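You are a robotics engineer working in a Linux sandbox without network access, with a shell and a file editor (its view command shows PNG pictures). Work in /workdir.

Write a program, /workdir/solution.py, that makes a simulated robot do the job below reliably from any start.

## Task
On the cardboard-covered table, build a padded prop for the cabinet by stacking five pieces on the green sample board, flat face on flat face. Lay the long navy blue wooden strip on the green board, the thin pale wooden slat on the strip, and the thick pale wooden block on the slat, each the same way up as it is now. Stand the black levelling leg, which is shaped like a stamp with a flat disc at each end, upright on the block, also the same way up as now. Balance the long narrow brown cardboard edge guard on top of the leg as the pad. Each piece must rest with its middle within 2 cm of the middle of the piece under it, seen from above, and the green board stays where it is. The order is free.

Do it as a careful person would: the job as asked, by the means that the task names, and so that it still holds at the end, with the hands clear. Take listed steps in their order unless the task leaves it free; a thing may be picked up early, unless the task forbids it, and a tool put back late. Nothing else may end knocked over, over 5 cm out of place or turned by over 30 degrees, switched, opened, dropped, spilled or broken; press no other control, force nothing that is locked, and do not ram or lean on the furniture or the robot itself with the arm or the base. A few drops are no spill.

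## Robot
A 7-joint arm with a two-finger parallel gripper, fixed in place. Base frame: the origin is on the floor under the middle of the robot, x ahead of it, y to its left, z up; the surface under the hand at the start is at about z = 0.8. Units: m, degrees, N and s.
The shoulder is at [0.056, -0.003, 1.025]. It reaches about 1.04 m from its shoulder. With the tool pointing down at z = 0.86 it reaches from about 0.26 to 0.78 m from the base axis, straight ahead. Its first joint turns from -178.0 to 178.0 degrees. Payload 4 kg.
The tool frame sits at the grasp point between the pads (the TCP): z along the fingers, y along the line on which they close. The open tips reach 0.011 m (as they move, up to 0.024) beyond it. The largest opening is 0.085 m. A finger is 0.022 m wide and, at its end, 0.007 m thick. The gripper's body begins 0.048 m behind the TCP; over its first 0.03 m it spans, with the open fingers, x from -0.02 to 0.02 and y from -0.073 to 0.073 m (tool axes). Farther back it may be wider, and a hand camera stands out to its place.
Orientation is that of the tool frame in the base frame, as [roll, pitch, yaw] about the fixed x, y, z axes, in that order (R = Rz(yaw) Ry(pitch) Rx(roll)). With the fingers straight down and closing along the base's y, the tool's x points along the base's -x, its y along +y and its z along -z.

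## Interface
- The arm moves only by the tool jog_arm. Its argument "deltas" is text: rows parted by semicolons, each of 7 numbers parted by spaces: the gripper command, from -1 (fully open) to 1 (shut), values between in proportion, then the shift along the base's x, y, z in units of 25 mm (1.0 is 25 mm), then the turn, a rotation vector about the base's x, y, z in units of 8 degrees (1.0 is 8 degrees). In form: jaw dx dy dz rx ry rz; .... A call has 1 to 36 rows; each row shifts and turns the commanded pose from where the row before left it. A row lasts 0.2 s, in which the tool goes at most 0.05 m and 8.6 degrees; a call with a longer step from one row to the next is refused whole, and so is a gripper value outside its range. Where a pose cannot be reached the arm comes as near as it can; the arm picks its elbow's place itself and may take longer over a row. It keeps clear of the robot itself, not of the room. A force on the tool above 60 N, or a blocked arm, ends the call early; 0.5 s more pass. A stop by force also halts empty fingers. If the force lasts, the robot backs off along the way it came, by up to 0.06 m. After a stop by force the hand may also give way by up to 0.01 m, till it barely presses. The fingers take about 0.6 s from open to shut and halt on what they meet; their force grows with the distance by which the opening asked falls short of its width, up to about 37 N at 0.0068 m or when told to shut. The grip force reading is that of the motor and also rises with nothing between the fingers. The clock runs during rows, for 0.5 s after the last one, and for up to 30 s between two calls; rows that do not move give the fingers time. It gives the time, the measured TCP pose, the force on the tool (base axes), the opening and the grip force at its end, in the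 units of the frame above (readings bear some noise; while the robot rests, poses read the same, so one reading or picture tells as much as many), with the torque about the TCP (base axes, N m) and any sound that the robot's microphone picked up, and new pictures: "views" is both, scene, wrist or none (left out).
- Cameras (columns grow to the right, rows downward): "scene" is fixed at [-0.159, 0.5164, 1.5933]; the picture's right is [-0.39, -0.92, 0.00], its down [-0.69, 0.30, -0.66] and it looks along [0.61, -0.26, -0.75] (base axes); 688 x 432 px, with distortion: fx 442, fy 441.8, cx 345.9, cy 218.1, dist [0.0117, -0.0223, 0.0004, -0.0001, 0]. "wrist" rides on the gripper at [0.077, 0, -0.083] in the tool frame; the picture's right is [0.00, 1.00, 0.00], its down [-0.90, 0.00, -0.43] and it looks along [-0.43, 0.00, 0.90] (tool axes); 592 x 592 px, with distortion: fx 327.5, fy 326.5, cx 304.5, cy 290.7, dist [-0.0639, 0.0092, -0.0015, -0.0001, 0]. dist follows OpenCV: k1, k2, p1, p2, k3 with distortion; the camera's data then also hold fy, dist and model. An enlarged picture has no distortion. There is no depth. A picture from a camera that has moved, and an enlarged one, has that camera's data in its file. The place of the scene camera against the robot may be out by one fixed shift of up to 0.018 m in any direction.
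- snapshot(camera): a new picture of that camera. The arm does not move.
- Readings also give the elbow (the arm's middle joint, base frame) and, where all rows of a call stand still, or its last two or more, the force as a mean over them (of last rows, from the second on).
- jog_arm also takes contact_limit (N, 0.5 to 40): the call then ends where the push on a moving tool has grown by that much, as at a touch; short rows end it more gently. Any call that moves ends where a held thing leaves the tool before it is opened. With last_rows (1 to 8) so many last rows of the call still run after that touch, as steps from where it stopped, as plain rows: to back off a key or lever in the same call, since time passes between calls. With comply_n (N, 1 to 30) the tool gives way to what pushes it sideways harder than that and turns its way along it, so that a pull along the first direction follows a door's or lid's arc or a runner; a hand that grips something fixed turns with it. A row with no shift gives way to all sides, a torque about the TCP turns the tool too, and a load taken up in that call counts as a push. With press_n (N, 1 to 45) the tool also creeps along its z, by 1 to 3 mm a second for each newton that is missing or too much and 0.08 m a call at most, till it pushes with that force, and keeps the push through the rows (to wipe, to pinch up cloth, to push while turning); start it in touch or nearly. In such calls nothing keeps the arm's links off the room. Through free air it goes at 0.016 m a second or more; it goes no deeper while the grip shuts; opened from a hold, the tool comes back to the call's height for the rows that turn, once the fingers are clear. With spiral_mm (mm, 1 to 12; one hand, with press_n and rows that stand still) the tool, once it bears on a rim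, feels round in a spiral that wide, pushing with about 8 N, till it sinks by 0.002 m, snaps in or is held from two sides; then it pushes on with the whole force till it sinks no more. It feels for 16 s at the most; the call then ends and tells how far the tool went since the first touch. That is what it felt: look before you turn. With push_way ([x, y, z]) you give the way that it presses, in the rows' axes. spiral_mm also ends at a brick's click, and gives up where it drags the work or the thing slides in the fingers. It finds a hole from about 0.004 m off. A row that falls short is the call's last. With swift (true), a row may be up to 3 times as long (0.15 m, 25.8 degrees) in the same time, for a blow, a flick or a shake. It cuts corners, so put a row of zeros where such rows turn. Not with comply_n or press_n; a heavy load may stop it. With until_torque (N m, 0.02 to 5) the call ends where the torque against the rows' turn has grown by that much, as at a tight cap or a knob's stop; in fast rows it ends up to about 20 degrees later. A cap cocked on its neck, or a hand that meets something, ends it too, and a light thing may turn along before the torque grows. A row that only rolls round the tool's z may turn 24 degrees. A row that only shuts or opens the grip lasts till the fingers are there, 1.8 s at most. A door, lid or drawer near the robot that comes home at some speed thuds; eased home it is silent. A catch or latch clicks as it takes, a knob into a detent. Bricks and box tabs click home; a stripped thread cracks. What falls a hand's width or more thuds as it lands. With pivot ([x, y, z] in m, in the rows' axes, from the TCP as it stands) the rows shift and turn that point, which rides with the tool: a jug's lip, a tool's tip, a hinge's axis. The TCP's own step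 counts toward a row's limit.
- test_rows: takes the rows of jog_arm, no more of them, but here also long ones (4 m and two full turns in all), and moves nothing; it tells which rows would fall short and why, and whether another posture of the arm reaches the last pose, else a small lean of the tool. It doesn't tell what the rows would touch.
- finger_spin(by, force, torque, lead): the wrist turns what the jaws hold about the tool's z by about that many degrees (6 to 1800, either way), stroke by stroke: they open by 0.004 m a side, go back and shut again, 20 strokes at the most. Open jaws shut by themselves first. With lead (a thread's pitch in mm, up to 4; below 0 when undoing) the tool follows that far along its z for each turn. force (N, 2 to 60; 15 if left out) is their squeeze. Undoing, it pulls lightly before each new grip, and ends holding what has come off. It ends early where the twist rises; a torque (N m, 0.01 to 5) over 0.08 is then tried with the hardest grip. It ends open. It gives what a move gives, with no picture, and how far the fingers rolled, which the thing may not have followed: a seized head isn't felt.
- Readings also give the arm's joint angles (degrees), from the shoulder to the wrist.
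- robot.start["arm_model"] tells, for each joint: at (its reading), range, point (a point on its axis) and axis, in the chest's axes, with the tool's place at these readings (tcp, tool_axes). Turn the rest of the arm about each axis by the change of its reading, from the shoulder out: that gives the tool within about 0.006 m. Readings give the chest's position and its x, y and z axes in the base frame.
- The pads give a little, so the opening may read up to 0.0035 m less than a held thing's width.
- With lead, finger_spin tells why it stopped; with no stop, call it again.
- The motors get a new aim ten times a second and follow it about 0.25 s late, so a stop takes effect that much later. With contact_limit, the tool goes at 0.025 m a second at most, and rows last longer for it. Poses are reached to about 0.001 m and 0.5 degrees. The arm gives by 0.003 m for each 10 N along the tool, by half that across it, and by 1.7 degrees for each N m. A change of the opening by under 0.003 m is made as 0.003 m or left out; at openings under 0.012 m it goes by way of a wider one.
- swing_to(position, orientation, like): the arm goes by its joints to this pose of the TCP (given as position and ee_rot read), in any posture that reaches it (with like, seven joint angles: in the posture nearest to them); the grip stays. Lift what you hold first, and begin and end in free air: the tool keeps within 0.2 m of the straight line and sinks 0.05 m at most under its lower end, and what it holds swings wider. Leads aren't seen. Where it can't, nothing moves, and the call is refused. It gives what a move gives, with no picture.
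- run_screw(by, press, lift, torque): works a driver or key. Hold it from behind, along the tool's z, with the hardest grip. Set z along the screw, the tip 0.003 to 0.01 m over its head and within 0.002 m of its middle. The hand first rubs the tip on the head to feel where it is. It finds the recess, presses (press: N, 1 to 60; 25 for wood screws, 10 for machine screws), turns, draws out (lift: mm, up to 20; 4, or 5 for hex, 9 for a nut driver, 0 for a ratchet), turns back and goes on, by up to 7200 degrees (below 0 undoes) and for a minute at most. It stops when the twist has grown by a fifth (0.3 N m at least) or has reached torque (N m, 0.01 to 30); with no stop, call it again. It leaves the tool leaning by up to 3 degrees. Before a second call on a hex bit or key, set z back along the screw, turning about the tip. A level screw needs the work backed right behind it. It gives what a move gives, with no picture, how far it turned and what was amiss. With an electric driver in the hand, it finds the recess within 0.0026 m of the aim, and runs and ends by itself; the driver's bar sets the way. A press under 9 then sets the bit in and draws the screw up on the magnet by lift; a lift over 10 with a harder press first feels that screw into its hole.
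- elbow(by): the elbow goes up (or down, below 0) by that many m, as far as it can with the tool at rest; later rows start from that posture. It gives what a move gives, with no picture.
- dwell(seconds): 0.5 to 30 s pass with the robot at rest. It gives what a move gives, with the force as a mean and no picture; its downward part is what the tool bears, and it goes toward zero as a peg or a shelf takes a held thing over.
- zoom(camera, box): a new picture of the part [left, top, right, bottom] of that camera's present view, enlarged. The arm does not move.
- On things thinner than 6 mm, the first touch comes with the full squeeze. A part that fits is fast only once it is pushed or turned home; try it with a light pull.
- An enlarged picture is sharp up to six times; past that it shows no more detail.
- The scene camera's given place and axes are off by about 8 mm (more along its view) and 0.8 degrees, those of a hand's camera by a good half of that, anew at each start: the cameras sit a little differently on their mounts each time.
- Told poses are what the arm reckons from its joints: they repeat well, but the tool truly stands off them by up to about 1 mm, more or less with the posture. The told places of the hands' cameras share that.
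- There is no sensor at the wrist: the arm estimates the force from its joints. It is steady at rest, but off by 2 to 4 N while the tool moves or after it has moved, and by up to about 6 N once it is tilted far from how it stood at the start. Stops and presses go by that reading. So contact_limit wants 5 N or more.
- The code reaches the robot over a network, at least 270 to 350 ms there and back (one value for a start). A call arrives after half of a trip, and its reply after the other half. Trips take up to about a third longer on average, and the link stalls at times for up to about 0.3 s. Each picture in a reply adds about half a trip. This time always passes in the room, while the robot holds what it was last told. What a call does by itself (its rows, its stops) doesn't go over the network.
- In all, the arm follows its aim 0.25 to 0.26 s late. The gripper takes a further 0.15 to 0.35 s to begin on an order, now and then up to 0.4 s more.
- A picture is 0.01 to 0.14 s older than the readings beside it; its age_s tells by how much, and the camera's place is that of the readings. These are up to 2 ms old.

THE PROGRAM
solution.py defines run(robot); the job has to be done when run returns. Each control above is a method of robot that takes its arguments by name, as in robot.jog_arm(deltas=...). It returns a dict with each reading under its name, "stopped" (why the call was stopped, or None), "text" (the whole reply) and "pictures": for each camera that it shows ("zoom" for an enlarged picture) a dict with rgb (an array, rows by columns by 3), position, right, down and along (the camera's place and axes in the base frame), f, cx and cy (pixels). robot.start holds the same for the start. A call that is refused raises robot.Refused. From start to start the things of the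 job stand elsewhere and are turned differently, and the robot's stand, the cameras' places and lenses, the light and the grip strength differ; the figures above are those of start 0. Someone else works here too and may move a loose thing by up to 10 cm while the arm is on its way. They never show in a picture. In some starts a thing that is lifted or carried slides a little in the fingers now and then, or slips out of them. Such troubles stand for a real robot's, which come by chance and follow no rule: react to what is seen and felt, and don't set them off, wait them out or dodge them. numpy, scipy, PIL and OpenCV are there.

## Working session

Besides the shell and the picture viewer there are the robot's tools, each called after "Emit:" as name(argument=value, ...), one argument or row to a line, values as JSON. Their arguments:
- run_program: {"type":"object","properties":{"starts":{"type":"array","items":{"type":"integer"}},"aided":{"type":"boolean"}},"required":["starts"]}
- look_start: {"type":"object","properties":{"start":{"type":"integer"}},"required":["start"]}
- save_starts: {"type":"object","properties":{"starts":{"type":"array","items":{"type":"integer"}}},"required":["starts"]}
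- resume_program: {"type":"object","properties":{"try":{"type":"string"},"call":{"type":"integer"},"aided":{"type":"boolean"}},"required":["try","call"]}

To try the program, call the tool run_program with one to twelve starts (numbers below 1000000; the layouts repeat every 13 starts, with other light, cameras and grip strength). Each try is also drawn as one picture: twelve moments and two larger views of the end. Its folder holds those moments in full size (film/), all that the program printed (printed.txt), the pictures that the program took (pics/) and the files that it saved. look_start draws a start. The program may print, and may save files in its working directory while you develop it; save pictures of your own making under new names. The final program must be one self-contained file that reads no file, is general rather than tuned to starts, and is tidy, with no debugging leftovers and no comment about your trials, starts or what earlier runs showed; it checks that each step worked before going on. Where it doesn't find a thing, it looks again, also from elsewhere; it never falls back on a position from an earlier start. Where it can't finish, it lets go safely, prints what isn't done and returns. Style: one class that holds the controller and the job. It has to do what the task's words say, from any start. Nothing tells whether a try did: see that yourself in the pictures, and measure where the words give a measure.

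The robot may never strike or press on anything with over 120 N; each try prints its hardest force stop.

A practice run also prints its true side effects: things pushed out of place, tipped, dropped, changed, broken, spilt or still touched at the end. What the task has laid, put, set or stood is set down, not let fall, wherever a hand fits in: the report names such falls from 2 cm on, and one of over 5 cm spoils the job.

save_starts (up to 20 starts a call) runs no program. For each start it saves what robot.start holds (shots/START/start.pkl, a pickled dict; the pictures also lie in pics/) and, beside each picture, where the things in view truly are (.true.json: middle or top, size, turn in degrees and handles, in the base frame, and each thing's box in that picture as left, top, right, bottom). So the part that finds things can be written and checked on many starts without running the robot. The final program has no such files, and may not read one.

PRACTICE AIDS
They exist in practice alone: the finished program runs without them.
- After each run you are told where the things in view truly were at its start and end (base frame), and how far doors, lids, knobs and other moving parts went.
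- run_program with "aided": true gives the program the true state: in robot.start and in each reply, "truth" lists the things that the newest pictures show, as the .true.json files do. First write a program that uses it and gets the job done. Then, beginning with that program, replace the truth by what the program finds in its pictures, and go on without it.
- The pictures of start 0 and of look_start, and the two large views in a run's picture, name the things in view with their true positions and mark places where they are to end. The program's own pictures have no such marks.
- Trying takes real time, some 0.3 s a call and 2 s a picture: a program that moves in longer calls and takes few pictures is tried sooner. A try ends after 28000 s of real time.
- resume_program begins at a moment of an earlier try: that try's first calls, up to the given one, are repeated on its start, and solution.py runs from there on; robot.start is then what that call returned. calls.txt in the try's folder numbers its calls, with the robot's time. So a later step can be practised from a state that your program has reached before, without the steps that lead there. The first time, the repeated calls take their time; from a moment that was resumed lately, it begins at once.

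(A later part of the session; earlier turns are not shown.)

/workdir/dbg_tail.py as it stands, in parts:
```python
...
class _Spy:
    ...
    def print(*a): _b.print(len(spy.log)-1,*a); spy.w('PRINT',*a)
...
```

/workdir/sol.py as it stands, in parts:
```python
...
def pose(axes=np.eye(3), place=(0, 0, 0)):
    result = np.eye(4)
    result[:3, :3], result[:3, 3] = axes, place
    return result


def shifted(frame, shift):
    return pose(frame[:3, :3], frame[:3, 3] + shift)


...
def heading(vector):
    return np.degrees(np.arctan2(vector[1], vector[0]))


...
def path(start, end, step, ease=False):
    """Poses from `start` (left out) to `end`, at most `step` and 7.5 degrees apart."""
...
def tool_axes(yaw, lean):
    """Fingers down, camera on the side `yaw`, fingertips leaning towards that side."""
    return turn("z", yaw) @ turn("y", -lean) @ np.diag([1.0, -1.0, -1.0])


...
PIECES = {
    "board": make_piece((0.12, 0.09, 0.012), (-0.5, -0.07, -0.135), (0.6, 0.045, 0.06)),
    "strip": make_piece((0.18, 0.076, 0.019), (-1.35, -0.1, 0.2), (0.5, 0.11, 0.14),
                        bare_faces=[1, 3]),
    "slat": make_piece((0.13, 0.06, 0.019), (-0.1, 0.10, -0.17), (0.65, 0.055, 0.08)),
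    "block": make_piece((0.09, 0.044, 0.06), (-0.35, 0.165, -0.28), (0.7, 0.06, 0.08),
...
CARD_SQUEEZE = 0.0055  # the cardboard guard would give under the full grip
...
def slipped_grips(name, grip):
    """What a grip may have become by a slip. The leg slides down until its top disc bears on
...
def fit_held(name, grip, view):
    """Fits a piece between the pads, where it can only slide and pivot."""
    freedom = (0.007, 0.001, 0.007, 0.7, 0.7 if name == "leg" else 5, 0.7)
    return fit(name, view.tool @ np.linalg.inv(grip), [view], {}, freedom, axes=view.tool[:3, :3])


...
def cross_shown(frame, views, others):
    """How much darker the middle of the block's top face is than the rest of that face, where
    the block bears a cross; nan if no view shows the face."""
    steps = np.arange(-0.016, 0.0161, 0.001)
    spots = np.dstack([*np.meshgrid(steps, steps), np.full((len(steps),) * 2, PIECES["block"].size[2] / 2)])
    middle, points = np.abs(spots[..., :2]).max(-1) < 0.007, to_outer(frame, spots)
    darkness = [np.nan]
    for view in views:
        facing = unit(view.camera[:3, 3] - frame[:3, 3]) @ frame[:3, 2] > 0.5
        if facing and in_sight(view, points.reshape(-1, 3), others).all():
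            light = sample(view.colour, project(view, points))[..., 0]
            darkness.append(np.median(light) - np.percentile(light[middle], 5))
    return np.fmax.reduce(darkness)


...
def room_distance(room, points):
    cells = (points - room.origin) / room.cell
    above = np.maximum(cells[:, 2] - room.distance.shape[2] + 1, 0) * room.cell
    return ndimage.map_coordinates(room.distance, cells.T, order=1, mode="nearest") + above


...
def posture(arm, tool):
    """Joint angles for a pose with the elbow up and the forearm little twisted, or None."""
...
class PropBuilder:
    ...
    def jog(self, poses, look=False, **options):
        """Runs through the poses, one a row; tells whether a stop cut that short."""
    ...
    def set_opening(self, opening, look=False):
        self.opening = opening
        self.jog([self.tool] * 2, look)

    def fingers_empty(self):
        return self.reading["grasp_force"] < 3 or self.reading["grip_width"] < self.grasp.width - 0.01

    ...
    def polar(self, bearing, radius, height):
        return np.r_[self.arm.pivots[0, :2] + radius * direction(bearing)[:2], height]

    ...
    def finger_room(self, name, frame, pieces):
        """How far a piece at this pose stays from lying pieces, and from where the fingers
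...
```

```bash
cd /workdir && cat src/e_arm.py && sed -n 1,330p src/f_job.py
```

```text
# ---------------------------------------------------------------- the arm

MAST = np.array([-0.055, 0.19])  # on the robot's stand, behind and to the left of the arm


def make_arm(start):
    model = start["arm_model"]
    chest = pose(np.array(start["chest axes"]).T, start["chest position"])
    return SimpleNamespace(
        at=np.radians(model["at"]), limits=np.radians(model["range"]),
        pivots=to_outer(chest, np.array(model["point"])),
        axes=unit(np.array(model["axis"])) @ chest[:3, :3].T,
        tool=chest @ pose(np.array(model["tool_axes"]).T, model["tcp"]))


def forward(arm, joints):
    """The tool's pose, and each joint's pivot and axis."""
    turned, shift = np.eye(3), np.zeros(3)
    pivots, axes = np.empty((7, 3)), np.empty((7, 3))
    for i in range(7):
        pivots[i], axes[i] = turned @ arm.pivots[i] + shift, turned @ arm.axes[i]
        turned = turned @ rotation(arm.axes[i] * (joints[i] - arm.at[i]))
        shift = pivots[i] - turned @ arm.pivots[i]
    return pose(turned, shift) @ arm.tool, pivots, axes


def solve(arm, joints, tool, rounds, hold_swivel=False):
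    """Joint angles that reach the pose by the least motion, or None."""
    for _ in range(rounds):
        now, pivots, axes = forward(arm, joints)
        miss = np.r_[(tool - now)[:3, 3], 0.3 * cv2.Rodrigues(tool[:3, :3] @ now[:3, :3].T)[0][:, 0]]
        if np.linalg.norm(miss) < 0.001:
            return joints
        slopes = np.c_[np.cross(axes, now[:3, 3] - pivots), 0.3 * axes].T
        slopes[:, 2] *= not hold_swivel
        step = slopes.T @ np.linalg.solve(slopes @ slopes.T + 1e-4 * np.eye(6), miss)
        joints = joints + step * min(1, 0.3 / np.abs(step).max())
    return None


def slack(arm, joints):
    """Degrees to the nearest joint limit, or to a straight elbow or wrist."""
    room = np.r_[joints - arm.limits[:, 0], arm.limits[:, 1] - joints]
    return np.degrees(min(room.min(), joints[3] - 0.2, abs(joints[5]) + 0.1))


def mast_distance(pivots):
    """Distance of the middle line of upper arm and forearm from that of the mast."""
    line = np.linspace(pivots[[1, 3], :2], pivots[[3, 5], :2], 12)
    return np.linalg.norm(line - MAST, axis=-1).min()


def posture(arm, tool):
    """Joint angles for a pose with the elbow up and the forearm little twisted, or None."""
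    bearing = heading(backed(tool, 0.3)[:3, 3] - arm.pivots[0])
    roll = wrap(heading(tool[:3, 1]) + 90 - bearing)
    options = []
    for bend in (60, -40):
        joints = solve(arm, np.radians([bearing, 15, 0, 95, 0, bend, roll]), tool, 40, True)
        if joints is not None:
            joints = np.radians(wrap(np.degrees(joints)))
            if slack(arm, joints) > 3:
                options.append(joints)
    return min(options, key=lambda joints: abs(joints[4]), default=None)


# ---------------------------------------------------------------- the job

class PropBuilder:
    """Drives the robot and builds the stack. A step that fails raises RuntimeError."""

    HOVER = 0.1  # the hand comes to a grip, and leaves it, along its own axis from this far
    # Views round the table: bearing, radius, height, yaw against the bearing, lean.
    SWEEP = [(0, 0.42, 1.18, 150, -5), (20, 0.46, 1.18, 90, 10), (25, 0.5, 1.2, 0, 22),
             (0, 0.5, 1.22, 0, 25), (-25, 0.5, 1.2, 0, 22), (-20, 0.46, 1.18, -90, 10)]

    def __init__(self, robot):
        self.robot = robot
        self.reading = robot.start
        self.arm = make_arm(robot.start)
        self.opening = FULL_OPENING  # as asked of the fingers
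        self.mount, self.tint, self.level = np.eye(4), np.zeros(2), 0.8
        scene = robot.start["pictures"]["scene"]
        work = on_level(scene["position"], scene["along"], self.level)
        self.bearing = self.bearing_of(work)[0]  # of the middle of the work
        self.area = None  # the part of the table that the pieces covered at first
        self.room = None
        self.leeway = 0.0  # how far a plan may reach into the room's map, which errs on the large side
        self.at = {}  # pose of each piece, as last seen
        self.grasp = None  # the latest grip, which is the tool's pose in the piece's frame
        self.tried = []  # the tool's poses at earlier grips; a second try prefers another
        self.held = None  # name of the piece in the hand

    # ---- moving

    @property
    def tool(self):
        return tool_pose(self.reading)

    def jog(self, poses, look=False, **options):
        """Runs through the poses, one a row; tells whether a stop cut that short."""
        rows = []
        for shift, swing in map(difference, [self.tool] + poses, poses):
            row = (1 - 2 * self.opening / FULL_OPENING, *shift / 0.025, *np.degrees(swing) / 8)
            rows.append(" ".join(f"{value:.4f}" for value in row))
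        while rows:
            batch, rows = rows[:36], rows[36:]
            if look and not rows:
                options["views"] = "wrist"
            self.reading = self.robot.jog_arm(deltas=";".join(batch), **options)
            self.check_hold()
            if self.reading["stopped"]:
                return True
        return False

    def move(self, target, look=False):
        """Goes straight to a pose through free air; with `look`, returns the view there."""
        if self.jog(path(self.tool, target, 0.04, ease=True) + [target], look):
            raise RuntimeError(f"the arm was stopped: {self.reading['stopped']}")
        distance, angle = apart(self.tool, target)
        if distance > 0.012 or angle > 5:
            raise RuntimeError("the arm fell short of its aim")
        return self.view(self.reading) if look else None

    def set_opening(self, opening, look=False):
        self.opening = opening
        self.jog([self.tool] * 2, look)

    def fingers_empty(self):
        return self.reading["grasp_force"] < 3 or self.reading["grip_width"] < self.grasp.width - 0.01

    def check_hold(self):
        if self.held and (self.fingers_empty() or "left the tool" in (self.reading["stopped"] or "")):
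            name, self.held = self.held, None
            del self.at[name]
            raise RuntimeError(f"the {name} slipped out of the fingers")

    def polar(self, bearing, radius, height):
        return np.r_[self.arm.pivots[0, :2] + radius * direction(bearing)[:2], height]

    def bearing_of(self, place):
        """Bearing and radius of a place, from the arm's first joint."""
        offset = place[:2] - self.arm.pivots[0, :2]
        return heading(offset), np.linalg.norm(offset)

    def staging(self, tool):
        """The pose high over the table from which the hand comes down to `tool`."""
        bearing, radius = self.bearing_of(tool[:3, 3])
        if tool[2, 2] > -0.6:
            return pose(tool[:3, :3], self.polar(bearing, np.clip(radius, 0.45, 0.55), 1.13))
        return pose(tool_axes(heading(tool[:3, 1]) + 90, 0),
                    self.polar(bearing, np.clip(radius, 0.38, 0.47), 1.14))

    def leave_mast(self):
        """Brings the arm out from under the head of the mast, without rising."""
        bearing, radius = self.bearing_of(self.tool[:3, 3])
        if bearing > 65:
            place = self.polar(55, max(radius, 0.4), self.tool[2, 3])
            self.jog(path(self.tool, pose(self.tool[:3, :3], place), 0.03, ease=True))

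    def rise(self):
        """Draws the hand up from between the things on the table."""
        if self.tool[2, 3] < 1.12:
            self.jog(path(self.tool, self.staging(self.tool), 0.04, ease=True))

    def swing(self, target):
        """Goes to a pose high over the table, into the posture with the elbow up. Where the
        swing there is refused, it goes by way of a pose farther out or with the fingers down."""
        self.rise()
        bearing, _ = self.bearing_of(target[:3, 3])
        stops = [shifted(target, out * direction(bearing)) for out in (0, 0.03, 0.06, 0.09)]
        stops.append(pose(tool_axes(heading(target[:3, 1]) + 90, 0), self.polar(bearing, 0.47, 1.14)))
        for stop in stops:
            joints = posture(self.arm, stop)
            with suppress(self.robot.Refused):
                if joints is not None:
                    self.reading = self.robot.swing_to(
                        position=stop[:3, 3].tolist(), like=np.degrees(joints).tolist(),
                        orientation=Rotation.from_matrix(stop[:3, :3]).as_euler("xyz", True).tolist())
                    break
        if apart(self.tool, target)[0] > 0.012:
            self.move(target)

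    # ---- looking

    def view(self, reading):
        view = make_view(reading, self.mount)
        balance(view, self.tint)
        return view

    def tour(self, stations):
        """Takes a picture at each station and returns the readings."""
        limit = 72  # beyond this bearing the raised arm would meet the mast
        poses = [pose(tool_axes(bearing + yaw, lean), self.polar(min(bearing, limit), radius, height))
                 for bearing, radius, height, yaw, lean in stations]
        self.swing(poses[0])
        self.opening = FULL_OPENING
        readings = []
        for target in poses:
            if not self.jog(path(self.tool, target, 0.045, ease=True) + [target] * 2, look=True):
                readings.append(self.reading)
        if len(readings) < 2:
            raise RuntimeError("the arm was stopped on its way round the table")
        return readings

    def sweep(self, bearing):
        return self.tour([(bearing + station[0], *station[1:]) for station in self.SWEEP])

    def survey(self):
        """Calibrates the hand camera, finds all pieces and maps what else is on the table."""
        self.leave_mast()
        expected, readings = dict(self.at), []
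        for offset in (0, 25, -25, 60, -60, 0):
            swept = self.bearing + (offset if self.missing() else 0)
            readings += self.sweep(swept)
            views = [self.view(reading) for reading in readings]
            self.mount, self.level = calibrate(views[-12:], self.level) or (self.mount, self.level)
            self.tint = table_tint(views)
            views = [self.view(reading) for reading in readings]
            self.review(views[-len(self.SWEEP):], expected)
            if len(self.at) > 1 and self.room is None:
                self.bearing, _ = self.bearing_of(np.mean(list(self.at.values()), 0)[:3, 3])
            if not self.missing() and abs(wrap(self.bearing - swept)) < 15:
                break
        self.require_all()
        self.room = map_room(views, self.level, self.at)
        if self.area is None:
            places = np.vstack([to_outer(self.at[name], PIECES[name].points) for name in ORDER])
            self.area = cv2.convexHull(places[:, :2].astype(np.float32))

    def take_stock(self):
        """Looks at the place before the fingers from three sides, and farther afield if a piece
        is missing."""
        bearing, radius = self.bearing_of(backed(self.tool, -0.15)[:3, 3])
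        station = np.clip(radius - 0.12, 0.37, 0.5)
        lean = np.clip(np.degrees(np.arctan2(radius - station - 0.06, 0.45)) + 14, 5, 32)
        sides = min(bearing, 50) + np.array([20, -20, 0])
        readings = self.tour([(side, station, 1.19, bearing - side, lean) for side in sides])
        expected = dict(self.at)
        for offset in (0, 30, -30, None):
            views = [self.view(reading) for reading in readings]
            self.review(views, expected)
            self.check_way_up(views)
            if offset is None or not self.missing():
                break
            readings = self.sweep(self.bearing + offset)
        self.require_all()

    def missing(self):
        return [name for name in ORDER if name not in self.at]

    def require_all(self):
        if self.missing():
            raise LookupError("not found: " + ", ".join(self.missing()))

    def others(self, *names):
        return {name: frame for name, frame in self.at.items() if name not in names}

    def measure(self, name, guess, views, height=0.0015, tilt=0.4, reach=0.014):
        """Fits a piece that is at rest; a fit far from the guess has to be clearly better."""
        spin = 0.01 if name == "leg" and guess[2, 2] > 0.7 else 20
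        near, far = (fit(name, guess, views, self.others(name),
                         (0.05, 0.05, height, tilt, tilt, spin), span) for span in (0.004, reach))
        return far if far.overall > near.overall + 0.05 or far.match > near.match + 0.15 else near

    def review(self, views, expected):
        """Measures the pieces again, from the top down, and searches for those that moved.
        One that hides under the next piece of the stack is still where it was `expected`."""
        for name in sorted(self.at, key=lambda name: -self.at[name][2, 3]):
            found = self.measure(name, self.at[name], views, height=0.003)
            if found.match > 0.65 and found.support > 3:
                self.at[name] = found.frame
            elif found.visible > 6 and not self.load_on(name):
                del self.at[name]
        for name in ORDER * 2:
            if name not in self.at:
                self.search(name, views, [expected[name]] if name in expected else [])
        for name, above in zip(ORDER, ORDER[1:]):
            if name in expected and name not in self.at:
                self.at[name] = expected[name]
                if not self.seated(above, 0.02):
                    del self.at[name]

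    def check_way_up(self, views):
        """The block's outline is the same upside down, but only its top bears a cross."""
        if "block" in self.at and not self.load_on("block"):
            frames = self.at["block"], self.at["block"] @ pose(turn("y", 180))
            on_top, beneath = (cross_shown(frame, views, self.others("block")) for frame in frames)
            if on_top < 0.2 or (np.isnan(on_top) and beneath > 0.3):
                self.at["block"] = frames[1]

    def search(self, name, views, guesses):
        """Looks for a piece on the table and on the others: upright, fallen over or, if that
        fits clearly better, leaning on something."""
        floors = [(self.level + 0.002, self.polar(self.bearing, 0.55, 0), 0.6)]
        floors += [(top(other, frame), frame[:3, 3], 0.08) for other, frame in self.at.items()
                   if ORDER.index(other) < ORDER.index(name)]
        fits, leaning = [self.measure(name, guess, views, 0.003) for guess in guesses], []
        for axes, floor in product(PIECES[name].stances, floors):
            for guess in candidates(name, views, axes, *floor):
                guesses.append(guess)
                fits.append(self.measure(name, guess, views, 0.003))
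            if any(found.match > 0.8 and self.plausible(name, found) for found in fits):
                break
        else:
            leaning = [self.measure(name, guess, views, 0.02, 12, 0.025) for guess in guesses]
        scored = [(found.match - handicap, found.frame)
                  for handicap, group in ((0, fits), (0.07, leaning))
                  for found in group if self.plausible(name, found)]
        if scored:
            self.at[name] = max(scored, key=lambda entry: entry[0])[1]

    def plausible(self, name, found):
        """A good fit that sinks neither into the table nor into another piece."""
        points = to_outer(found.frame, PIECES[name].points)
        return (found.match > 0.62 and found.support > 5 and points[:, 2].min() > self.level - 0.008
                and self.piece_distance(points, self.others(name)) > -0.006)

    # ---- what lies where

    @staticmethod
    def piece_distance(points, pieces):
        return min((distance_to(PIECES[name].parts, to_inner(frame, points)).min()
                    for name, frame in pieces.items()), default=1.0)

    def inside_area(self, place):
        """How far a place lies within the area that the pieces covered at first."""
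        return cv2.pointPolygonTest(self.area, tuple(place[:2]), True)

    def load_on(self, name):
        """The pieces that lie on this one, and on those."""
        load = []
        for other, frame in self.others(name).items():
            points = to_outer(frame, PIECES[other].points)
            sunk = np.vstack([points - depth * UP for depth in (0.004, 0.008, 0.012)])
            if (frame[2, 3] > self.at[name][2, 3] + 0.008
                    and self.piece_distance(sunk, {name: self.at[name]}) < -0.002):
                load += [other] + self.load_on(other)
        return load

    def seated(self, name, tolerance):
        """Whether a piece lies flat and centred on the one that belongs under it."""
        below = ORDER[ORDER.index(name) - 1]
        if name not in self.at or below not in self.at:
            return False
        frame = self.at[name]
        return (gap(frame, self.at[below]) < tolerance and frame[2, 2] > 0.995
                and abs(bottom(name, frame) - top(below, self.at[below])) < 0.008)

    def next_piece(self):
        """The lowest piece that is not in its place; one that bears others gets more leeway."""
        for name in ORDER[1:]:
            if not self.seated(name, 0.016 if self.load_on(name) else 0.01):
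                return name
        return None

    # ---- planning

    def clearance(self, tool, opening, pieces, floor):
        """Least distance of the hand from anything; fingertips may come close to `floor`."""
        tips, body = (to_outer(tool, points) for points in hand_points(opening))
        higher = {name: frame for name, frame in pieces.items() if top(name, frame) > floor + 0.003}
        return min(self.piece_distance(tips, higher), self.piece_distance(body, pieces),
                   room_distance(self.room, np.vstack([tips, body])).min() + self.leeway,
                   body[:, 2].min() - self.level, tips[:, 2].min() - self.level + 0.03)

    def follow(self, joints, poses, pieces):
        """Traces poses with the arm model: the last joint angles and a cost, or None."""
        least = 90
        for tool in poses:
            joints = solve(self.arm, joints, tool, 6)
            if joints is None:
                return None
            pivots = forward(self.arm, joints)[1]
            least = min(least, slack(self.arm, joints), 400 * (mast_distance(pivots) - 0.095))
            forearm = np.linspace(pivots[3], pivots[5], 6)
            if least < 4 or min(self.piece_distance(forearm, pieces),
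                                pivots[5, 2] - self.level) < 0.08:
                return None
        return joints, 3 * max(0, 1 - least / 22) ** 2

    @staticmethod
    def crowding(distance):
        """Cost of passing something at this distance."""
        return 4 * max(0, 1 - distance / 0.03) ** 2 if distance > 0.005 else np.inf

    def plan_reach(self, tool, opening, pieces, floor):
        """Traces the way down to a pose: the joint angles there and a cost, which may be inf."""
        hover, staging = backed(tool, self.HOVER), self.staging(tool)
        poses = path(staging, hover, 0.04) + path(hover, tool, 0.025)
        joints = posture(self.arm, staging)
        traced = joints is not None and self.follow(joints, poses, pieces)
        if not traced:
            return None, np.inf
        clearance = min(self.clearance(p, opening, pieces, floor) for p in poses)
```

```bash
cd /workdir && sed -n '331,$p' src/f_job.py
```

```text
        repeats = sum(np.less(apart(tool, old), (0.015, 20)).all() for old in self.tried)
        return traced[0], traced[1] + self.crowding(clearance) + repeats

    def plan_picks(self, name, frame, pieces, offsets=(0,)):
        """The best grips that the hand can reach without touching anything else."""
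        picks, floor = [], bottom(name, frame)
        grips = leg_grips(frame) if name == "leg" else box_grips(name, frame, offsets)
        for tool, width, cost in grips:
            spare = 0.013 if self.leeway > 0.01 else 0.026 if tool[2, 2] < -0.6 else FULL_OPENING
            opening = min(FULL_OPENING, width + spare)
            joints, reach_cost = self.plan_reach(tool, opening, pieces, floor)
            if np.isfinite(reach_cost):
                picks.append(SimpleNamespace(tool=tool, grip=np.linalg.inv(frame) @ tool, width=width,
                                             opening=opening, joints=joints, cost=cost + reach_cost))
        return sorted(picks, key=lambda pick: pick.cost)[:10]

    def plan_carry(self, name, pick, target, pieces):
        """The lowest clear way from a grip to a target: the TCP's height and a cost, or None."""
        start, end = pick.tool, target @ pick.grip
        load = to_inner(pick.grip, PIECES[name].points)
        floor = max(to_outer(tool, load)[:, 2].min() for tool in (start, end))
        for lift in (0.03, 0.05, 0.075, 0.1, 0.135, 0.18, 0.24):
            height = max(start[2, 3], end[2, 3]) + lift
            lifted, above = at_height(start, height), at_height(end, height)
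            across = path(lifted, above, 0.03)
            points = np.vstack([to_outer(p, load) for p in across])
            if min(self.piece_distance(points, pieces), points[:, 2].min() - self.level,
                   room_distance(self.room, points).min() + self.leeway + 0.012) < 0.022:
                continue
            poses = path(start, lifted, 0.03) + across + path(above, end, 0.03)
            if min(self.clearance(p, pick.width, pieces, floor) for p in poses) < 0.005:
                continue
            poses += path(end, backed(end, self.HOVER), 0.03)
            traced = self.follow(pick.joints, poses, pieces)
            return traced and (height, traced[1] + 5 * lift)
        return None

    def plan(self, name, picks, targets, pieces):
        """The best grip, target and way between them, among these other pieces, or None."""
        options = []
        for pick, (target, cost) in product(picks, targets):
            end = target @ pick.grip
            wrist = np.linalg.norm(backed(end, 0.31)[:3, 3] - self.arm.pivots[1])
            if 0.27 < wrist < 0.72 and end[2, 2] < 0.2 and abs(end[2, 1]) < 0.7:
                cost += pick.cost + apart(pick.tool, end)[1] / 230 + 20 * max(0, 0.36 - wrist)
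                options.append((cost, pick, target))
        best = SimpleNamespace(cost=np.inf)
        for cost, pick, target in sorted(options, key=lambda option: option[0])[:120]:
            if cost + 0.3 > best.cost:
                break
            cost += self.crowding(min(
                self.clearance(backed(target @ pick.grip, back), pick.opening, pieces,
                               bottom(name, target)) for back in (0, 0.05, self.HOVER)))
            carry = cost < best.cost and self.plan_carry(name, pick, target, pieces)
            if carry and cost + carry[1] < best.cost:
                best = SimpleNamespace(name=name, pick=pick, target=target, targets=targets,
                                       height=carry[0], cost=cost + carry[1])
        return best if np.isfinite(best.cost) else None

    def replan(self, plan):
        """A new plan for the held piece, as it now sits in the fingers."""
        pick = SimpleNamespace(**vars(self.grasp))
        pick.tool, pick.joints = self.tool, np.radians(self.reading["joint angles"])
        plan = self.plan(self.held, [pick], plan.targets, self.others(self.held))
        if plan is None:
            raise RuntimeError(f"the {self.held} has shifted too far in the fingers")
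        return plan

    def finger_room(self, name, frame, pieces):
        """How far a piece at this pose stays from lying pieces, and from where the fingers
        will have to go to pick them up, seen from above."""
        least = 1.0
        for other, place in pieces.items():
            points = PIECES[other].points
            if ORDER.index(other) > ORDER.index(name) and other != "leg":
                reach = PIECES[other].size[1] / 2 + 0.04
                points = np.vstack([points, [(x, y, 0) for x in (-0.015, 0.015) for y in (-reach, reach)]])
            points = to_outer(place, points)
            points[:, 2] = frame[2, 3]
            least = min(least, self.piece_distance(points, {name: frame}))
        return least

    def stack_targets(self, name, pieces):
        """Poses on top of the stack, those in line with the piece below first."""
        rank = ORDER.index(name)
        below = self.at[ORDER[rank - 1]]
        loose = {other: frame for other, frame in pieces.items() if ORDER.index(other) > rank}
        targets = []
        for angle in range(0, 360, 15):
            target = resting(name, turn("z", heading(below[:3, 0]) + angle), below[:3, 3],
                             top(ORDER[rank - 1], below))
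            cost = 0.0
            if name not in ("leg", "guard"):
                cost = (angle % 180 > 0) + abs(direction(angle)[1]) + self.crowding(
                    self.finger_room(name, target, loose) + 0.002)
            if np.isfinite(cost):
                targets.append((target, cost))
        return targets

    def parking_targets(self, name, stance):
        """Roomy poses on plain table, within the area that the pieces covered at first."""
        pieces, board = self.others(name), self.at["board"]
        targets = []
        for bearing, radius in product(np.arange(-40, 41, 4) + self.bearing, np.arange(0.38, 0.66, 0.03)):
            place = self.polar(bearing, radius, 0)
            if self.inside_area(place) < 0:
                continue
            for yaw in range(0, 180, 30):
                target = resting(name, turn("z", bearing + yaw) @ stance, place, self.level)
                points = to_outer(target, PIECES[name].points)
                free = min(self.finger_room(name, target, pieces), room_distance(self.room, points).min(),
                           np.linalg.norm((points - board[:3, 3])[:, :2], axis=1).min() - 0.085)
                cells = np.round((points - self.room.origin)[:, :2] / self.room.cell).astype(int)
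                marked = (self.room.plain[tuple(cells.T)] < 0.005).mean()
                if free > 0.012 and gap(target, self.at[name]) > 0.03:
                    targets.append((target, 4 * max(0, 1 - free / 0.07) ** 2 + 4 * marked
                                    + gap(target, self.at[name])))
        targets = sorted(targets, key=lambda target: target[1])[:18]
        return targets + [(pose(turn("z", 180) @ t[:3, :3], t[:3, 3]), cost) for t, cost in targets]

    def plan_stacking(self, name, frame, pieces):
        return self.plan(name, self.plan_picks(name, frame, pieces),
                         self.stack_targets(name, pieces), pieces)

    def plan_parking(self, name):
        """A way to put a piece aside."""
        frame, pieces = self.at[name], self.others(name)
        picks = self.plan_picks(name, frame, pieces, (0, -0.2, 0.2, -0.36, 0.36))
        return self.plan(name, picks, self.parking_targets(name, np.eye(3)), pieces)

    def plan_detour(self, name):
        """A way to put a piece aside that can't be stacked from where it lies, if possible
        into a pose from which it can."""
        frame, pieces = self.at[name], self.others(name)
        picks, fallback = self.plan_picks(name, frame, pieces, (0, -0.2, 0.2, -0.36, 0.36)), None
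        for stance in PIECES[name].stances[:1 if frame[2, 2] > 0.7 else None]:
            for target in self.parking_targets(name, stance):
                plan = self.plan(name, picks, [target], pieces)
                if plan and self.plan_stacking(name, plan.target, pieces):
                    return plan
                fallback = fallback or plan
        return fallback

    def plan_step(self, name):
        """The next move that brings a piece nearer its place, if need be by clearing the way."""
        rank, frame = ORDER.index(name), self.at[name]
        load = set(self.load_on(ORDER[rank - 1]) + self.load_on(name)) - {name}
        if load:
            return self.plan_parking(max(load, key=lambda other: self.at[other][2, 3]))
        plan = self.plan_stacking(name, frame, self.others(name))
        least = plan.cost if plan else np.inf
        for other in ORDER[rank + 1:]:
            unhindered = least > 2.5 and self.plan_stacking(name, frame, self.others(name, other))
            parking = unhindered and unhindered.cost + 1.5 < least and self.plan_parking(other)
            after = parking and self.plan_stacking(
                name, frame, {**self.others(name), other: parking.target})
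            if after and after.cost + 1.2 + parking.cost / 3 < least:
                plan, least = parking, after.cost + 1.2 + parking.cost / 3
        return plan or self.plan_detour(name)

    def plan_drag(self, name):
        """A pose of the shut fingertips on top of a flat piece, and a shift of it along the
        table to where it can be gripped; or None."""
        frame, pieces = self.at[name], self.others(name)
        bearing, _ = self.bearing_of(frame[:3, 3])
        spot = at_height(frame, top(name, frame))[:3, 3]
        tools = [backed(pose(tool_axes(bearing + yaw, lean), spot), tip_reach(0))
                 for lean in (0, 20, -20, 35, -35) for yaw in range(-150, 151, 30)]
        for distance, way in product((0.04, 0.07, 0.1), range(0, 360, 30)):
            shifts = np.linspace(0, distance, 5)[:, None] * direction(bearing + way)
            stops = [to_outer(shifted(frame, shift), PIECES[name].points) for shift in shifts]
            free = [min(self.piece_distance(points, pieces), room_distance(self.room, points).min())
                    for points in stops]
            inside = [self.inside_area(spot + shift) for shift in shifts]
            if (min(free) < min(free[0], 0.01) - 0.001 or inside[-1] < min(inside[0], 0)
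                    or not self.plan_stacking(name, shifted(frame, shifts[-1]), pieces)):
                continue
            costs = [max(self.plan_reach(shifted(tool, shift), 0, pieces, spot[2])[1]
                         for shift in shifts[::2]) for tool in tools]
            if np.isfinite(min(costs)):
                return tools[np.argmin(costs)], shifts[-1]
        return None

    def choose_plan(self, name):
        """Plans the next move, with as much room around other things as can be had."""
        for leeway in (0.005, 0.02, 0.04):
            self.leeway = leeway
            plan = self.plan_step(name)
            if plan:
                break
        return plan

    # ---- handling

    def approach(self, name, grip, opening, stops):
        """Closes in on a piece, measuring it at these distances from the grip; returns the
        tool's pose at the grip."""
        self.tried.append(self.at[name] @ grip)
        self.swing(self.staging(self.tried[-1]))
        self.set_opening(opening)
        for back in stops:
            before = self.at[name]
            view = self.move(backed(before @ grip, back), look=True)
            found = self.measure(name, before, [view])
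            if not agrees(found) or (back < stops[0] and gap(before, found.frame) > 0.008):
                raise RuntimeError(f"the {name} is not where it was")
            self.at[name] = found.frame
        self.move(backed(self.at[name] @ grip, stops[-1]))
        return self.at[name] @ grip

    def drag(self, name):
        """Draws a piece out of a tight or far spot by pressing on its top. False if it can't."""
        plan = name != "leg" and self.plan_drag(name)
        if plan:
            tool, shift = plan
            tool = self.approach(name, np.linalg.inv(self.at[name]) @ tool, 0, (self.HOVER, 0.03))
            if not self.jog(path(self.tool, shifted(tool, -0.006 * UP), 0.002), contact_limit=8):
                raise RuntimeError(f"the {name} is not where it was")
            self.jog(path(self.tool, shifted(self.tool, shift), 0.003), press_n=9, push_way=[0, 0, -1])
            self.at[name] = shifted(self.at[name], shift)
            self.move(backed(self.tool, 0.03))
        return bool(plan)

    def pick(self, plan):
        """Grips a piece and checks that it sits between the pads."""
        name = plan.name
        self.grasp = grasp = SimpleNamespace(**vars(plan.pick), height=plan.height)
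        stops = (self.HOVER, 0.06) if name == "leg" else (self.HOVER, 0.075, 0.04)
        grasp.tool = self.approach(name, grasp.grip, grasp.opening, stops)
        self.jog(path(self.tool, grasp.tool, 0.004) + [grasp.tool], contact_limit=8)
        if apart(self.tool, grasp.tool)[0] > 0.007:
            raise RuntimeError(f"the fingers met something on the way to the {name}")
        self.set_opening(grasp.width - CARD_SQUEEZE if name == "guard" else 0, look=True)
        if self.fingers_empty() or not -0.007 < self.reading["grip_width"] - grasp.width < 0.004:
            raise RuntimeError(f"the grip on the {name} has the wrong width")
        self.take_hold(name, self.view(self.reading))

    def take_hold(self, name, view):
        """Notes how the gripped piece sits between the pads. It still rests where it was
        measured, which tells by how much a fit of it as a held piece errs."""
        in_hand = np.linalg.inv(view.tool) @ self.at[name]
        in_hand[1, 3] = 0
        self.at[name], self.grasp.grip = view.tool @ in_hand, np.linalg.inv(in_hand)
        found = fit_held(name, self.grasp.grip, view)
        if not agrees(found) and name != "leg":
            raise RuntimeError(f"the {name} does not sit rightly in the fingers")
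        self.grasp.bias = np.linalg.inv(found.frame) @ self.at[name] if agrees(found) else np.eye(4)
        self.held = name

    def measure_held(self, view):
        """Finds whether the held piece has slid or pivoted. False if the view leaves it open."""
        name, expected = self.held, view.tool @ np.linalg.inv(self.grasp.grip)
        found = fit_held(name, self.grasp.grip, view)
        if found.overall < 0.8 or found.match < 0.4:
            best = max((fit_held(name, grip, view) for grip in slipped_grips(name, self.grasp.grip)),
                       key=lambda other: other.overall + other.match)
            found = best if best.overall + best.match > found.overall + found.match + 0.3 else found
        if agrees(found):
            frame = min(found.frame, found.frame @ self.grasp.bias,
                        key=lambda frame: apart(frame, expected)[0])
            self.grasp.grip = np.linalg.inv(frame) @ view.tool
        elif found.overall < 0.45 and name != "leg":
            raise RuntimeError(f"the {name} does not sit rightly in the fingers")
        self.at[name] = view.tool @ np.linalg.inv(self.grasp.grip)
        return agrees(found)

    def held_as_planned(self, plan):
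        distance, angle = apart(self.grasp.grip, plan.pick.grip)
        return distance < 0.012 and angle < 7

    def carry(self, plan):
        """Takes the held piece over its target and checks on the way that the support is
        still there. False if the piece has shifted so much that the plan no longer holds."""
        view = self.move(at_height(self.tool, plan.height), look=True)
        self.measure_held(view)
        way = path(self.tool, at_height(plan.target @ self.grasp.grip, plan.height), 0.02)
        support, stops = ORDER[ORDER.index(self.held) - 1], {len(way) - 1}
        if bottom(self.held, plan.target) > self.level + 0.006:
            stops.update([i for i, tool in enumerate(way) if self.shows(support, tool, view)][-1:])
        for i in sorted(stops):
            if not self.held_as_planned(plan):
                break
            view = self.move(way[i], look=True)
            if self.measure_held(view) and self.shows(support, self.tool, view):
                found = self.measure(support, self.at[support], [view])
                if found.overall < 0.3 or gap(found.frame, self.at[support]) > 0.015:
                    raise RuntimeError(f"the {support} is not where it was")
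        return self.held_as_planned(plan)

    def shows(self, name, tool, view):
        """Whether enough of a piece would show past the held one with the tool at this pose."""
        future = SimpleNamespace(**vars(view))
        future.camera = tool @ np.linalg.inv(view.tool) @ view.camera
        others = {**self.others(name), self.held: tool @ np.linalg.inv(self.grasp.grip)}
        normals = outline(name, self.at[name], future, others)[1]
        return np.linalg.eigvalsh(normals[:, :2].T @ normals[:, :2]).min() > 8

    def lower(self, plan):
        """Lowers the held piece until it bears at the right height. False if it has shifted
        so much that the plan no longer holds."""
        touched = np.inf
        for _ in range(4):
            rest = plan.target @ self.grasp.grip
            self.move(shifted(rest, UP * np.clip(self.tool[2, 3] - rest[2, 3], 0.012, 0.025)))
            close, through = shifted(rest, 0.008 * UP), shifted(rest, -0.014 * UP)
            if not self.jog(path(self.tool, close, 0.0025) + path(close, through, 0.001),
                            contact_limit=6):
                raise RuntimeError(f"there is nothing under the {self.held}")
            early = self.tool[2, 3] - rest[2, 3]
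            if early < 0.003 or (early < 0.009 and abs(self.tool[2, 3] - touched) < 0.002):
                return True
            touched = self.tool[2, 3]
            self.measure_held(self.move(shifted(self.tool, 0.008 * UP), look=True))
            if not self.held_as_planned(plan):
                return False
        raise RuntimeError(f"something is in the way under the {self.held}")

    def let_go(self):
        self.held = None
        self.set_opening(self.grasp.opening)

    def transfer(self, plan):
        """Moves a piece as planned and checks how it came to rest."""
        name = plan.name
        self.pick(plan)
        for _ in range(5):
            if self.carry(plan) and self.lower(plan):
                break
            plan = self.replan(plan)
        else:
            raise RuntimeError(f"the {name} keeps shifting in the fingers")
        self.at[name] = at_height(plan.target, (self.tool @ np.linalg.inv(self.grasp.grip))[2, 3])
        self.let_go()
        view = self.move(backed(self.tool, self.HOVER), look=True)
        found = self.measure(name, self.at[name], [view])
        if found.match < 0.4:
            raise RuntimeError(f"the {name} does not lie as it was put")
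        self.at[name] = found.frame
        self.check_way_up([view])

    def clear_hand(self):
        """Puts a held piece back where it was picked up and draws the open hand away."""
        if self.held:
            origin, height = self.grasp.tool, max(self.tool[2, 3], self.grasp.height)
            for stop in (at_height(self.tool, height), at_height(origin, height),
                         at_height(origin, min(height, origin[2, 3] + 0.06))):
                self.jog(path(self.tool, stop, 0.03, ease=True))
            self.jog(path(self.tool, at_height(self.tool, self.level), 0.002), contact_limit=6)
            del self.at[self.held]
        if self.grasp and self.opening < self.grasp.width:
            self.let_go()
        if self.tool[2, 3] < 1.1:
            self.jog(path(self.tool, backed(self.tool, 0.07), 0.01))

    # ---- the whole job

    def build(self):
        """Moves one piece after another; after any trouble, and at the end, looks over the table."""
        look = self.survey
        for _ in range(24):
            try:
                if look:
                    self.clear_hand()
                    look()
                name = self.next_piece()
                if name is None:
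                    return
                plan = self.choose_plan(name)
                if plan:
                    self.transfer(plan)
                    look = None if self.next_piece() else self.take_stock
                elif look != self.survey:
                    look = self.survey
                elif self.drag(name):
                    look = self.take_stock
                else:
                    raise LookupError(f"there is no clear way to move the {name}")
            except (RuntimeError, self.robot.Refused) as trouble:
                print(f"Looking again: {trouble}.")
                look = self.take_stock if self.room else self.survey

    def run(self):
        try:
            self.build()
        except LookupError as trouble:
            print(f"Stopping: {trouble}.")
        with suppress(RuntimeError, self.robot.Refused):
            self.clear_hand()
            self.rise()
        undone = [f"the {name} is not on the {below}" for below, name in zip(ORDER, ORDER[1:])
                  if not self.seated(name, 0.02)]
        print("Not done: " + "; ".join(undone) + "." if undone else "The prop is built.")


def run(robot):
    PropBuilder(robot).run()
```

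```bash
cd /workdir && cp -r src src_v4 && python3 - <<'EOF'
import re
def sub(path, old, new):
    s = open(path).read()
    assert s.count(old) == 1, (path, old, s.count(old))
    open(path, "w").write(s.replace(old, new))

c, e, f = "src/c_fit.py", "src/e_arm.py", "src/f_job.py"
sub(c, '''    spots = np.dstack([*np.meshgrid(steps, steps), np.full((len(steps),) * 2, PIECES["block"].size[2] / 2)])
''', '''    spots = np.stack(np.meshgrid(steps, steps, PIECES["block"].size[2] / 2), -1)[:, :, 0]
''')
sub(e, '''        miss = np.r_[(tool - now)[:3, 3], 0.3 * cv2.Rodrigues(tool[:3, :3] @ now[:3, :3].T)[0][:, 0]]
''', '''        swing = cv2.Rodrigues(tool[:3, :3] @ now[:3, :3].T)[0][:, 0]
        miss = np.r_[(tool - now)[:3, 3], 0.3 * swing]
''')
sub(f, '''        self.leeway = 0.0  # how far a plan may reach into the room's map, which errs on the large side
''', '''        self.leeway = 0.0  # how far plans may reach into the room's map, which overstates things
''')
sub(f, '''        return self.reading["grasp_force"] < 3 or self.reading["grip_width"] < self.grasp.width - 0.01

    def check_hold(self):
        if self.held and (self.fingers_empty() or "left the tool" in (self.reading["stopped"] or "")):
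''', '''        force, width = self.reading["grasp_force"], self.reading["grip_width"]
        return force < 3 or width < self.grasp.width - 0.01

    def check_hold(self):
        stop = self.reading["stopped"] or ""
        if self.held and (self.fingers_empty() or "left the tool" in stop):
''')
sub(f, '''        stops.append(pose(tool_axes(heading(target[:3, 1]) + 90, 0), self.polar(bearing, 0.47, 1.14)))
        for stop in stops:
            joints = posture(self.arm, stop)
            with suppress(self.robot.Refused):
                if joints is not None:
                    self.reading = self.robot.swing_to(
                        position=stop[:3, 3].tolist(), like=np.degrees(joints).tolist(),
                        orientation=Rotation.from_matrix(stop[:3, :3]).as_euler("xyz", True).tolist())
                    break
''', '''        fingers_down = tool_axes(heading(target[:3, 1]) + 90, 0)
        for stop in stops + [pose(fingers_down, self.polar(bearing, 0.47, 1.14))]:
            joints = posture(self.arm, stop)
            angles = Rotation.from_matrix(stop[:3, :3]).as_euler("xyz", degrees=True)
            with suppress(self.robot.Refused):
                if joints is not None:
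                    self.reading = self.robot.swing_to(
                        position=stop[:3, 3].tolist(), orientation=angles.tolist(),
                        like=np.degrees(joints).tolist())
                    break
''')
sub(f, '''        poses = [pose(tool_axes(bearing + yaw, lean), self.polar(min(bearing, limit), radius, height))
                 for bearing, radius, height, yaw, lean in stations]
''', '''        poses = [pose(tool_axes(bearing + yaw, lean), self.polar(min(bearing, limit), radius, z))
                 for bearing, radius, z, yaw, lean in stations]
''')
sub(f, '''                picks.append(SimpleNamespace(tool=tool, grip=np.linalg.inv(frame) @ tool, width=width,
                                             opening=opening, joints=joints, cost=cost + reach_cost))
''', '''                picks.append(SimpleNamespace(
                    tool=tool, grip=np.linalg.inv(frame) @ tool, width=width, opening=opening,
                    joints=joints, cost=cost + reach_cost))
''')
sub(f, '''                points = np.vstack([points, [(x, y, 0) for x in (-0.015, 0.015) for y in (-reach, reach)]])
''', '''                points = np.vstack([points, *product((-0.015, 0.015), (-reach, reach), [0])])
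''')
sub(f, '''        targets = []
        for bearing, radius in product(np.arange(-40, 41, 4) + self.bearing, np.arange(0.38, 0.66, 0.03)):
''', '''        targets, bearings = [], self.bearing + np.arange(-40, 41, 4)
        for bearing, radius in product(bearings, np.arange(0.38, 0.66, 0.03)):
''')
sub(f, '''                free = min(self.finger_room(name, target, pieces), room_distance(self.room, points).min(),
''', '''                free = min(self.finger_room(name, target, pieces),
                           room_distance(self.room, points).min(),
''')
sub(f, '''            self.jog(path(self.tool, shifted(self.tool, shift), 0.003), press_n=9, push_way=[0, 0, -1])
''', '''            self.jog(path(self.tool, shifted(self.tool, shift), 0.003),
                     press_n=9, push_way=[0, 0, -1])
''')
sub(f, '''            best = max((fit_held(name, grip, view) for grip in slipped_grips(name, self.grasp.grip)),
                       key=lambda other: other.overall + other.match)
''', '''            fits = [fit_held(name, grip, view) for grip in slipped_grips(name, self.grasp.grip)]
            best = max(fits, key=lambda other: other.overall + other.match)
''')
sub(f, '''        elif found.overall < 0.45 and name != "leg":
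''', '''        elif found.overall < 0.3 and name != "leg":
''')
sub(f, '''        """Notes how the gripped piece sits between the pads. It still rests where it was
        measured, which tells by how much a fit of it as a held piece errs."""
''', '''        """Notes how the gripped piece sits between the pads. It still rests where it was
        measured, which tells by how much a fit of it as a held piece errs. The black leg
        may not stand out against the fingers, so for it the grip's width has to do."""
''')
sub(f, '''        self.set_opening(grasp.width - CARD_SQUEEZE if name == "guard" else 0, look=True)
''', '''        self.set_opening(grasp.width - CARD_SQUEEZE if name == "guard" else 0, look=True)
        if name == "guard" and self.reading["grasp_force"] < 8:
            self.set_opening(self.opening - 0.003, look=True)
''')
sub(f, '''        """Moves one piece after another; after any trouble, and at the end, looks over the table."""
''', '''        """Moves one piece after another; looks over the table after any trouble and at the end."""
''')
sub(f, '''        except LookupError as trouble:
''', '''        except (LookupError, ValueError) as trouble:
''')
EOF
sh build.sh; awk 'length>100{print FILENAME":"FNR": "length}' sol.py; python3 -c "
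import numpy as np
steps = np.arange(-0.016, 0.0161, 0.001)
a=np.dstack([*np.meshgrid(steps, steps), np.full((len(steps),) * 2, 0.03)])
b=np.stack(np.meshgrid(steps, steps, 0.03), -1)[:, :, 0]
print(a.shape,b.shape,np.allclose(a,b))
from itertools import product
print(np.vstack([np.zeros((2,3)), *product((-0.015, 0.015), (-1, 1), [0])]))
"
python3 - <<'EOF'
import ast,collections,re
src=open('/workdir/sol.py').read()
t=ast.parse(src)
defs=[n.name for n in ast.walk(t) if isinstance(n,(ast.FunctionDef,ast.ClassDef))]
for n in t.body:
    if isinstance(n,ast.Assign):
        defs+= [x.id for x in n.targets if isinstance(x,ast.Name)]
    if isinstance(n,(ast.Import,ast.ImportFrom)):
        defs+= [(a.asname or a.name) for a in n.names]
for d in defs:
    c=len(re.findall(r'\b'+d+r'\b',src))
    if c<2: print('unused',d)
# unused locals
for fn in ast.walk(t):
    if isinstance(fn,ast.FunctionDef):
        st={x.id for x in ast.walk(fn) if isinstance(x,ast.Name) and isinstance(x.ctx,ast.Store)}|{a.arg for a in fn.args.args}
        ld={x.id for x in ast.walk(fn) if isinstance(x,ast.Name) and isinstance(x.ctx,ast.Load)}
        u=st-ld-{'_'}
        if u: print(fn.name,u)
EOF
grep -n -B3 '^# -----' sol.py | head -60; cat dbg_tail.py
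```

```text
(33, 33, 3) (33, 33, 3) True
[[ 0.     0.     0.   ]
 [ 0.     0.     0.   ]
 [-0.015 -1.     0.   ]
 [-0.015  1.     0.   ]
 [ 0.015 -1.     0.   ]
 [ 0.015  1.     0.   ]]
unused __init__
candidates {'score'}
map_room {'verdict'}
18-UP = np.array([0.0, 0.0, 1.0])
19-
20-
21:# ---------------------------------------------------------------- poses (4 x 4)
--
107-    return turn("z", yaw) @ turn("y", -lean) @ np.diag([1.0, -1.0, -1.0])
108-
109-
110:# ---------------------------------------------------------------- solids
--
201-    return pose(axes, (*place[:2], level - bottom(name, pose(axes))))
202-
203-
204:# ---------------------------------------------------------------- the hand
--
294-        options.append(backed(pose(axes, height * UP), short))
295-    return options
296-
297:# ---------------------------------------------------------------- pictures
--
420-    return origin[..., :2] + rays[..., :2] * ((level - origin[..., 2:]) / rays[..., 2:])
421-
422-
423:# ---------------------------------------------------------------- finding and measuring
--
600-    return found
601-
602-
603:# ---------------------------------------------------------------- the room
--
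643-    return ndimage.map_coordinates(room.distance, cells.T, order=1, mode="nearest") + above
644-
645-
646:# ---------------------------------------------------------------- the arm
--
710-    return min(options, key=lambda joints: abs(joints[4]), default=None)
711-
712-
713:# ---------------------------------------------------------------- the job


# ======== development logging only ========
np.set_printoptions(suppress=True)
import json as _json, time as _time, traceback as _tb, builtins as _b
_NAMES={'board':'sage finish sample','strip':'filler offcut','slat':'face frame rail','block':'corner block','leg':'levelling leg','guard':'cardboard edge guard'}
class _Spy:
    def __init__(s,r):
        s.r=r; s.start=r.start; s.Refused=r.Refused; s.log=[]; s.T={}; s.f=open('trace.txt','w'); s.note(r.start,'start',{})
    def w(s,*a): _b.print(*a,file=s.f,flush=True)
    def note(s,r,tag,k):
        for t in r.get('truth',[]): s.T[t['name']]=t
        s.log.append({a:v for a,v in r.items() if a not in('pictures','arm_model')}|{'tag':tag,'n':len(s.log),'cams':list(r.get('pictures',{}))})
        s.w(len(s.log)-1,tag,r['time'],r['position'],r['ee_rot'],'J',[round(x) for x in r['joint angles']],'F',r['ft_force'],r['grip_width'],r['grasp_force'],r['stopped'] or '',*[l for l in r['text'].split('\n') if any(w in l for w in('reach','heard'))],'PIC' if r.get('pictures') else '')
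    def __getattr__(s,name):
        def call(**k):
            tag='/'.join(f.name for f in _tb.extract_stack()[:-1] if f.name in dir(PropBuilder) and f.name not in('run','build','transfer','jog'))
            try: r=getattr(s.r,name)(**k)
            except s.Refused as e: s.w('REFUSED',tag,e); raise
            s.note(r,tag,k); return r
        return call
def run(robot):
    global fit,print
    spy=_Spy(robot); j=PropBuilder(spy); f0=fit; t0=_time.time()
    def print(*a): _b.print(len(spy.log)-1,*a); spy.w('PRINT',*a)
    def show(kind,name,frame,guess,r):
        t=spy.T.get(_NAMES[name]); p=frame[:3,3]
        spy.w(f'      {kind} {name} m{r.match:.2f}/{r.overall:.2f} s{r.support:.0f}/{r.visible:.0f} at',p.round(4),'tilt %.1f'%np.degrees(np.arccos(min(1,frame[2,2]))),'moved',((p-guess[:3,3])*1000).round(1),*(('err',((p-t['centre'])*1000).round(1),t['tilt']) if t else ()))
    fits=[]
    def fit(*a,**k):
        fits.append(f0(*a,**k)); return fits[-1]
    m0=j.measure; h0=j.measure_held
    def measure(name,guess,views,*a,**k):
        r=m0(name,guess,views,*a,**k); show(f'fit{len(views)}',name,r.frame,guess,r); return r
    def held(view):
        name=j.held; fits.clear(); g=view.tool@np.linalg.inv(j.grasp.grip); ok=h0(view)
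        show(f'held{len(fits)} {ok}',name,j.at[name],g,min(fits,key=lambda f:np.abs(f.frame-j.at[name]).sum())); return ok
    j.measure=measure; j.measure_held=held
    c0=j.choose_plan; r0=j.replan
    def choose(n,again=False):
        p=r0(n) if again else c0(n)
        if again: n=p.name; _b.print(len(spy.log)-1,'replan',n)
        if p:
            m=p.name
            a=j.at[m]@p.pick.grip; b=p.target@p.pick.grip
            f=lambda t:f'r{j.bearing_of(t[:3,3])[1]:.2f} yaw{wrap(heading(t[:3,1])+90-j.bearing_of(t[:3,3])[0]):.0f} lean{np.degrees(np.arcsin(t[2,0])):.0f}'
            spy.w(f'PLAN {n}: {m}({f(a)} > {f(b)} z{bottom(m,p.target):.3f} up{p.height-max(a[2,3],b[2,3]):.2f} c{p.pick.cost:.1f}/{p.cost:.1f})')
            if bottom(m,p.target)<j.level+.005: _b.print(len(spy.log)-1,'park',m)
        return p
    d0=j.drag
    def drag(n): _b.print(len(spy.log)-1,'drag',n); return d0(n)
    j.drag=drag
    j.choose_plan=choose; j.replan=lambda p:choose(p,True)
    try: j.run()
    finally:
        fit=f0; _json.dump(spy.log,open('log.json','w'))
        import pickle; pickle.dump((j.mount,j.level,j.tint,j.at),open('cal.pkl','wb'))
        _b.print('calls',len(spy.log),'real',round(_time.time()-t0),'gaps',[round(gap(j.at[a],j.at[b])*1000) for a,b in zip(ORDER,ORDER[1:]) if a in j.at and b in j.at])
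```

```bash
cd /workdir && sed -i '1i\\' src/b_view.py && sh build.sh && grep -n -B3 '^# ---.*pictures' sol.py && (OMP_NUM_THREADS=1 timeout 500 python3 t6.py 0 5 2>&1 | tail -20 > v/t6.out &) ; OMP_NUM_THREADS=1 timeout 500 python3 t16.py v/new.pkl 2>&1 | tail -15; sleep 20; cat v/t6.out
```

```text
295-    return options
296-
297-
298:# ---------------------------------------------------------------- pictures
('runs/011_start20', 93, 'guard', 'held') [0.87 0.99 3.3  8.16 1.   0.  ]
('runs/011_start20', 114, 'guard', 'held') [0.87 1.   3.3  8.72 1.   0.  ]
('runs/011_start20', 115, 'guard', 'held') [0.5  0.93 3.3  7.79 1.   0.  ]
('runs/011_start20', 116, 'guard', 'held') [0.87 0.99 3.29 8.19 1.   0.  ]
('runs/011_start20', 137, 'guard', 'held') [0.87 1.   3.29 8.61 1.   0.  ]
('runs/011_start20', 138, 'guard', 'held') [0.5  0.9  3.29 7.8  1.   0.  ]
('runs/011_start20', 139, 'guard', 'held') [0.87 0.99 3.34 7.43 1.   0.  ]
('runs/011_start20', 160, 'guard', 'held') [0.87 0.99 3.32 8.3  1.   0.  ]
('runs/011_start20', 161, 'guard', 'held') [0.62 0.83 3.32 6.49 1.   0.  ]
('runs/011_start20', 162, 'guard', 'held') [0.87 0.97 3.36 7.24 1.   0.  ]
('runs/011_start21', 73, 'guard', 'held') [0.12 0.75 2.89 3.71 0.   0.  ]
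('runs/011_start23', 56, 'block', 'put') [ 0.96  0.99 28.75  0.82  1.    1.  ]
('runs/011_start24', 64, 'block', 'put') [ 0.86  0.93 28.43  0.34  1.    1.  ]
('runs/012_start26', 57, 'block', 'put') [ 0.86  0.94 28.63  1.45  1.    1.  ]
('runs/012_start34', 88, 'guard', 'held') [0.36 0.88 2.84 1.27 0.   0.  ]
layout 0
   strip(r0.56 yaw109 lean-15 > r0.38 yaw101 lean-15 z0.81 up0.07 c1.0/2.4) 0.3 s
   slat(r0.48 yaw-118 lean-0 > r0.38 yaw-78 lean0 z0.83 up0.03 c0.0/0.4) 0.5 s
   block(r0.49 yaw-58 lean-0 > r0.38 yaw-78 lean-0 z0.85 up0.03 c0.0/0.2) 0.3 s
   leg(r0.76 yaw-3 lean66 > r0.38 yaw100 lean66 z0.91 up0.03 c0.8/1.6) 1.2 s
   guard(r0.55 yaw52 lean24 > r0.37 yaw73 lean24 z1.01 up0.03 c0.7/0.8) 0.3 s
layout 5
   strip(r0.66 yaw-76 lean0 > r0.40 yaw-114 lean0 z0.81 up0.05 c0.0/0.3) 0.6 s
   slat(r0.52 yaw-116 lean-0 > r0.40 yaw-114 lean0 z0.83 up0.03 c0.0/0.2) 0.4 s
   block(r0.48 yaw-59 lean0 > r0.40 yaw-114 lean0 z0.85 up0.03 c0.0/0.2) 0.3 s
   leg(r0.78 yaw-3 lean66 > r0.40 yaw66 lean66 z0.91 up0.03 c0.0/0.7) 0.9 s
   guard(r0.60 yaw52 lean24 > r0.40 yaw52 lean24 z1.01 up0.03 c0.7/0.8) 0.5 s
```

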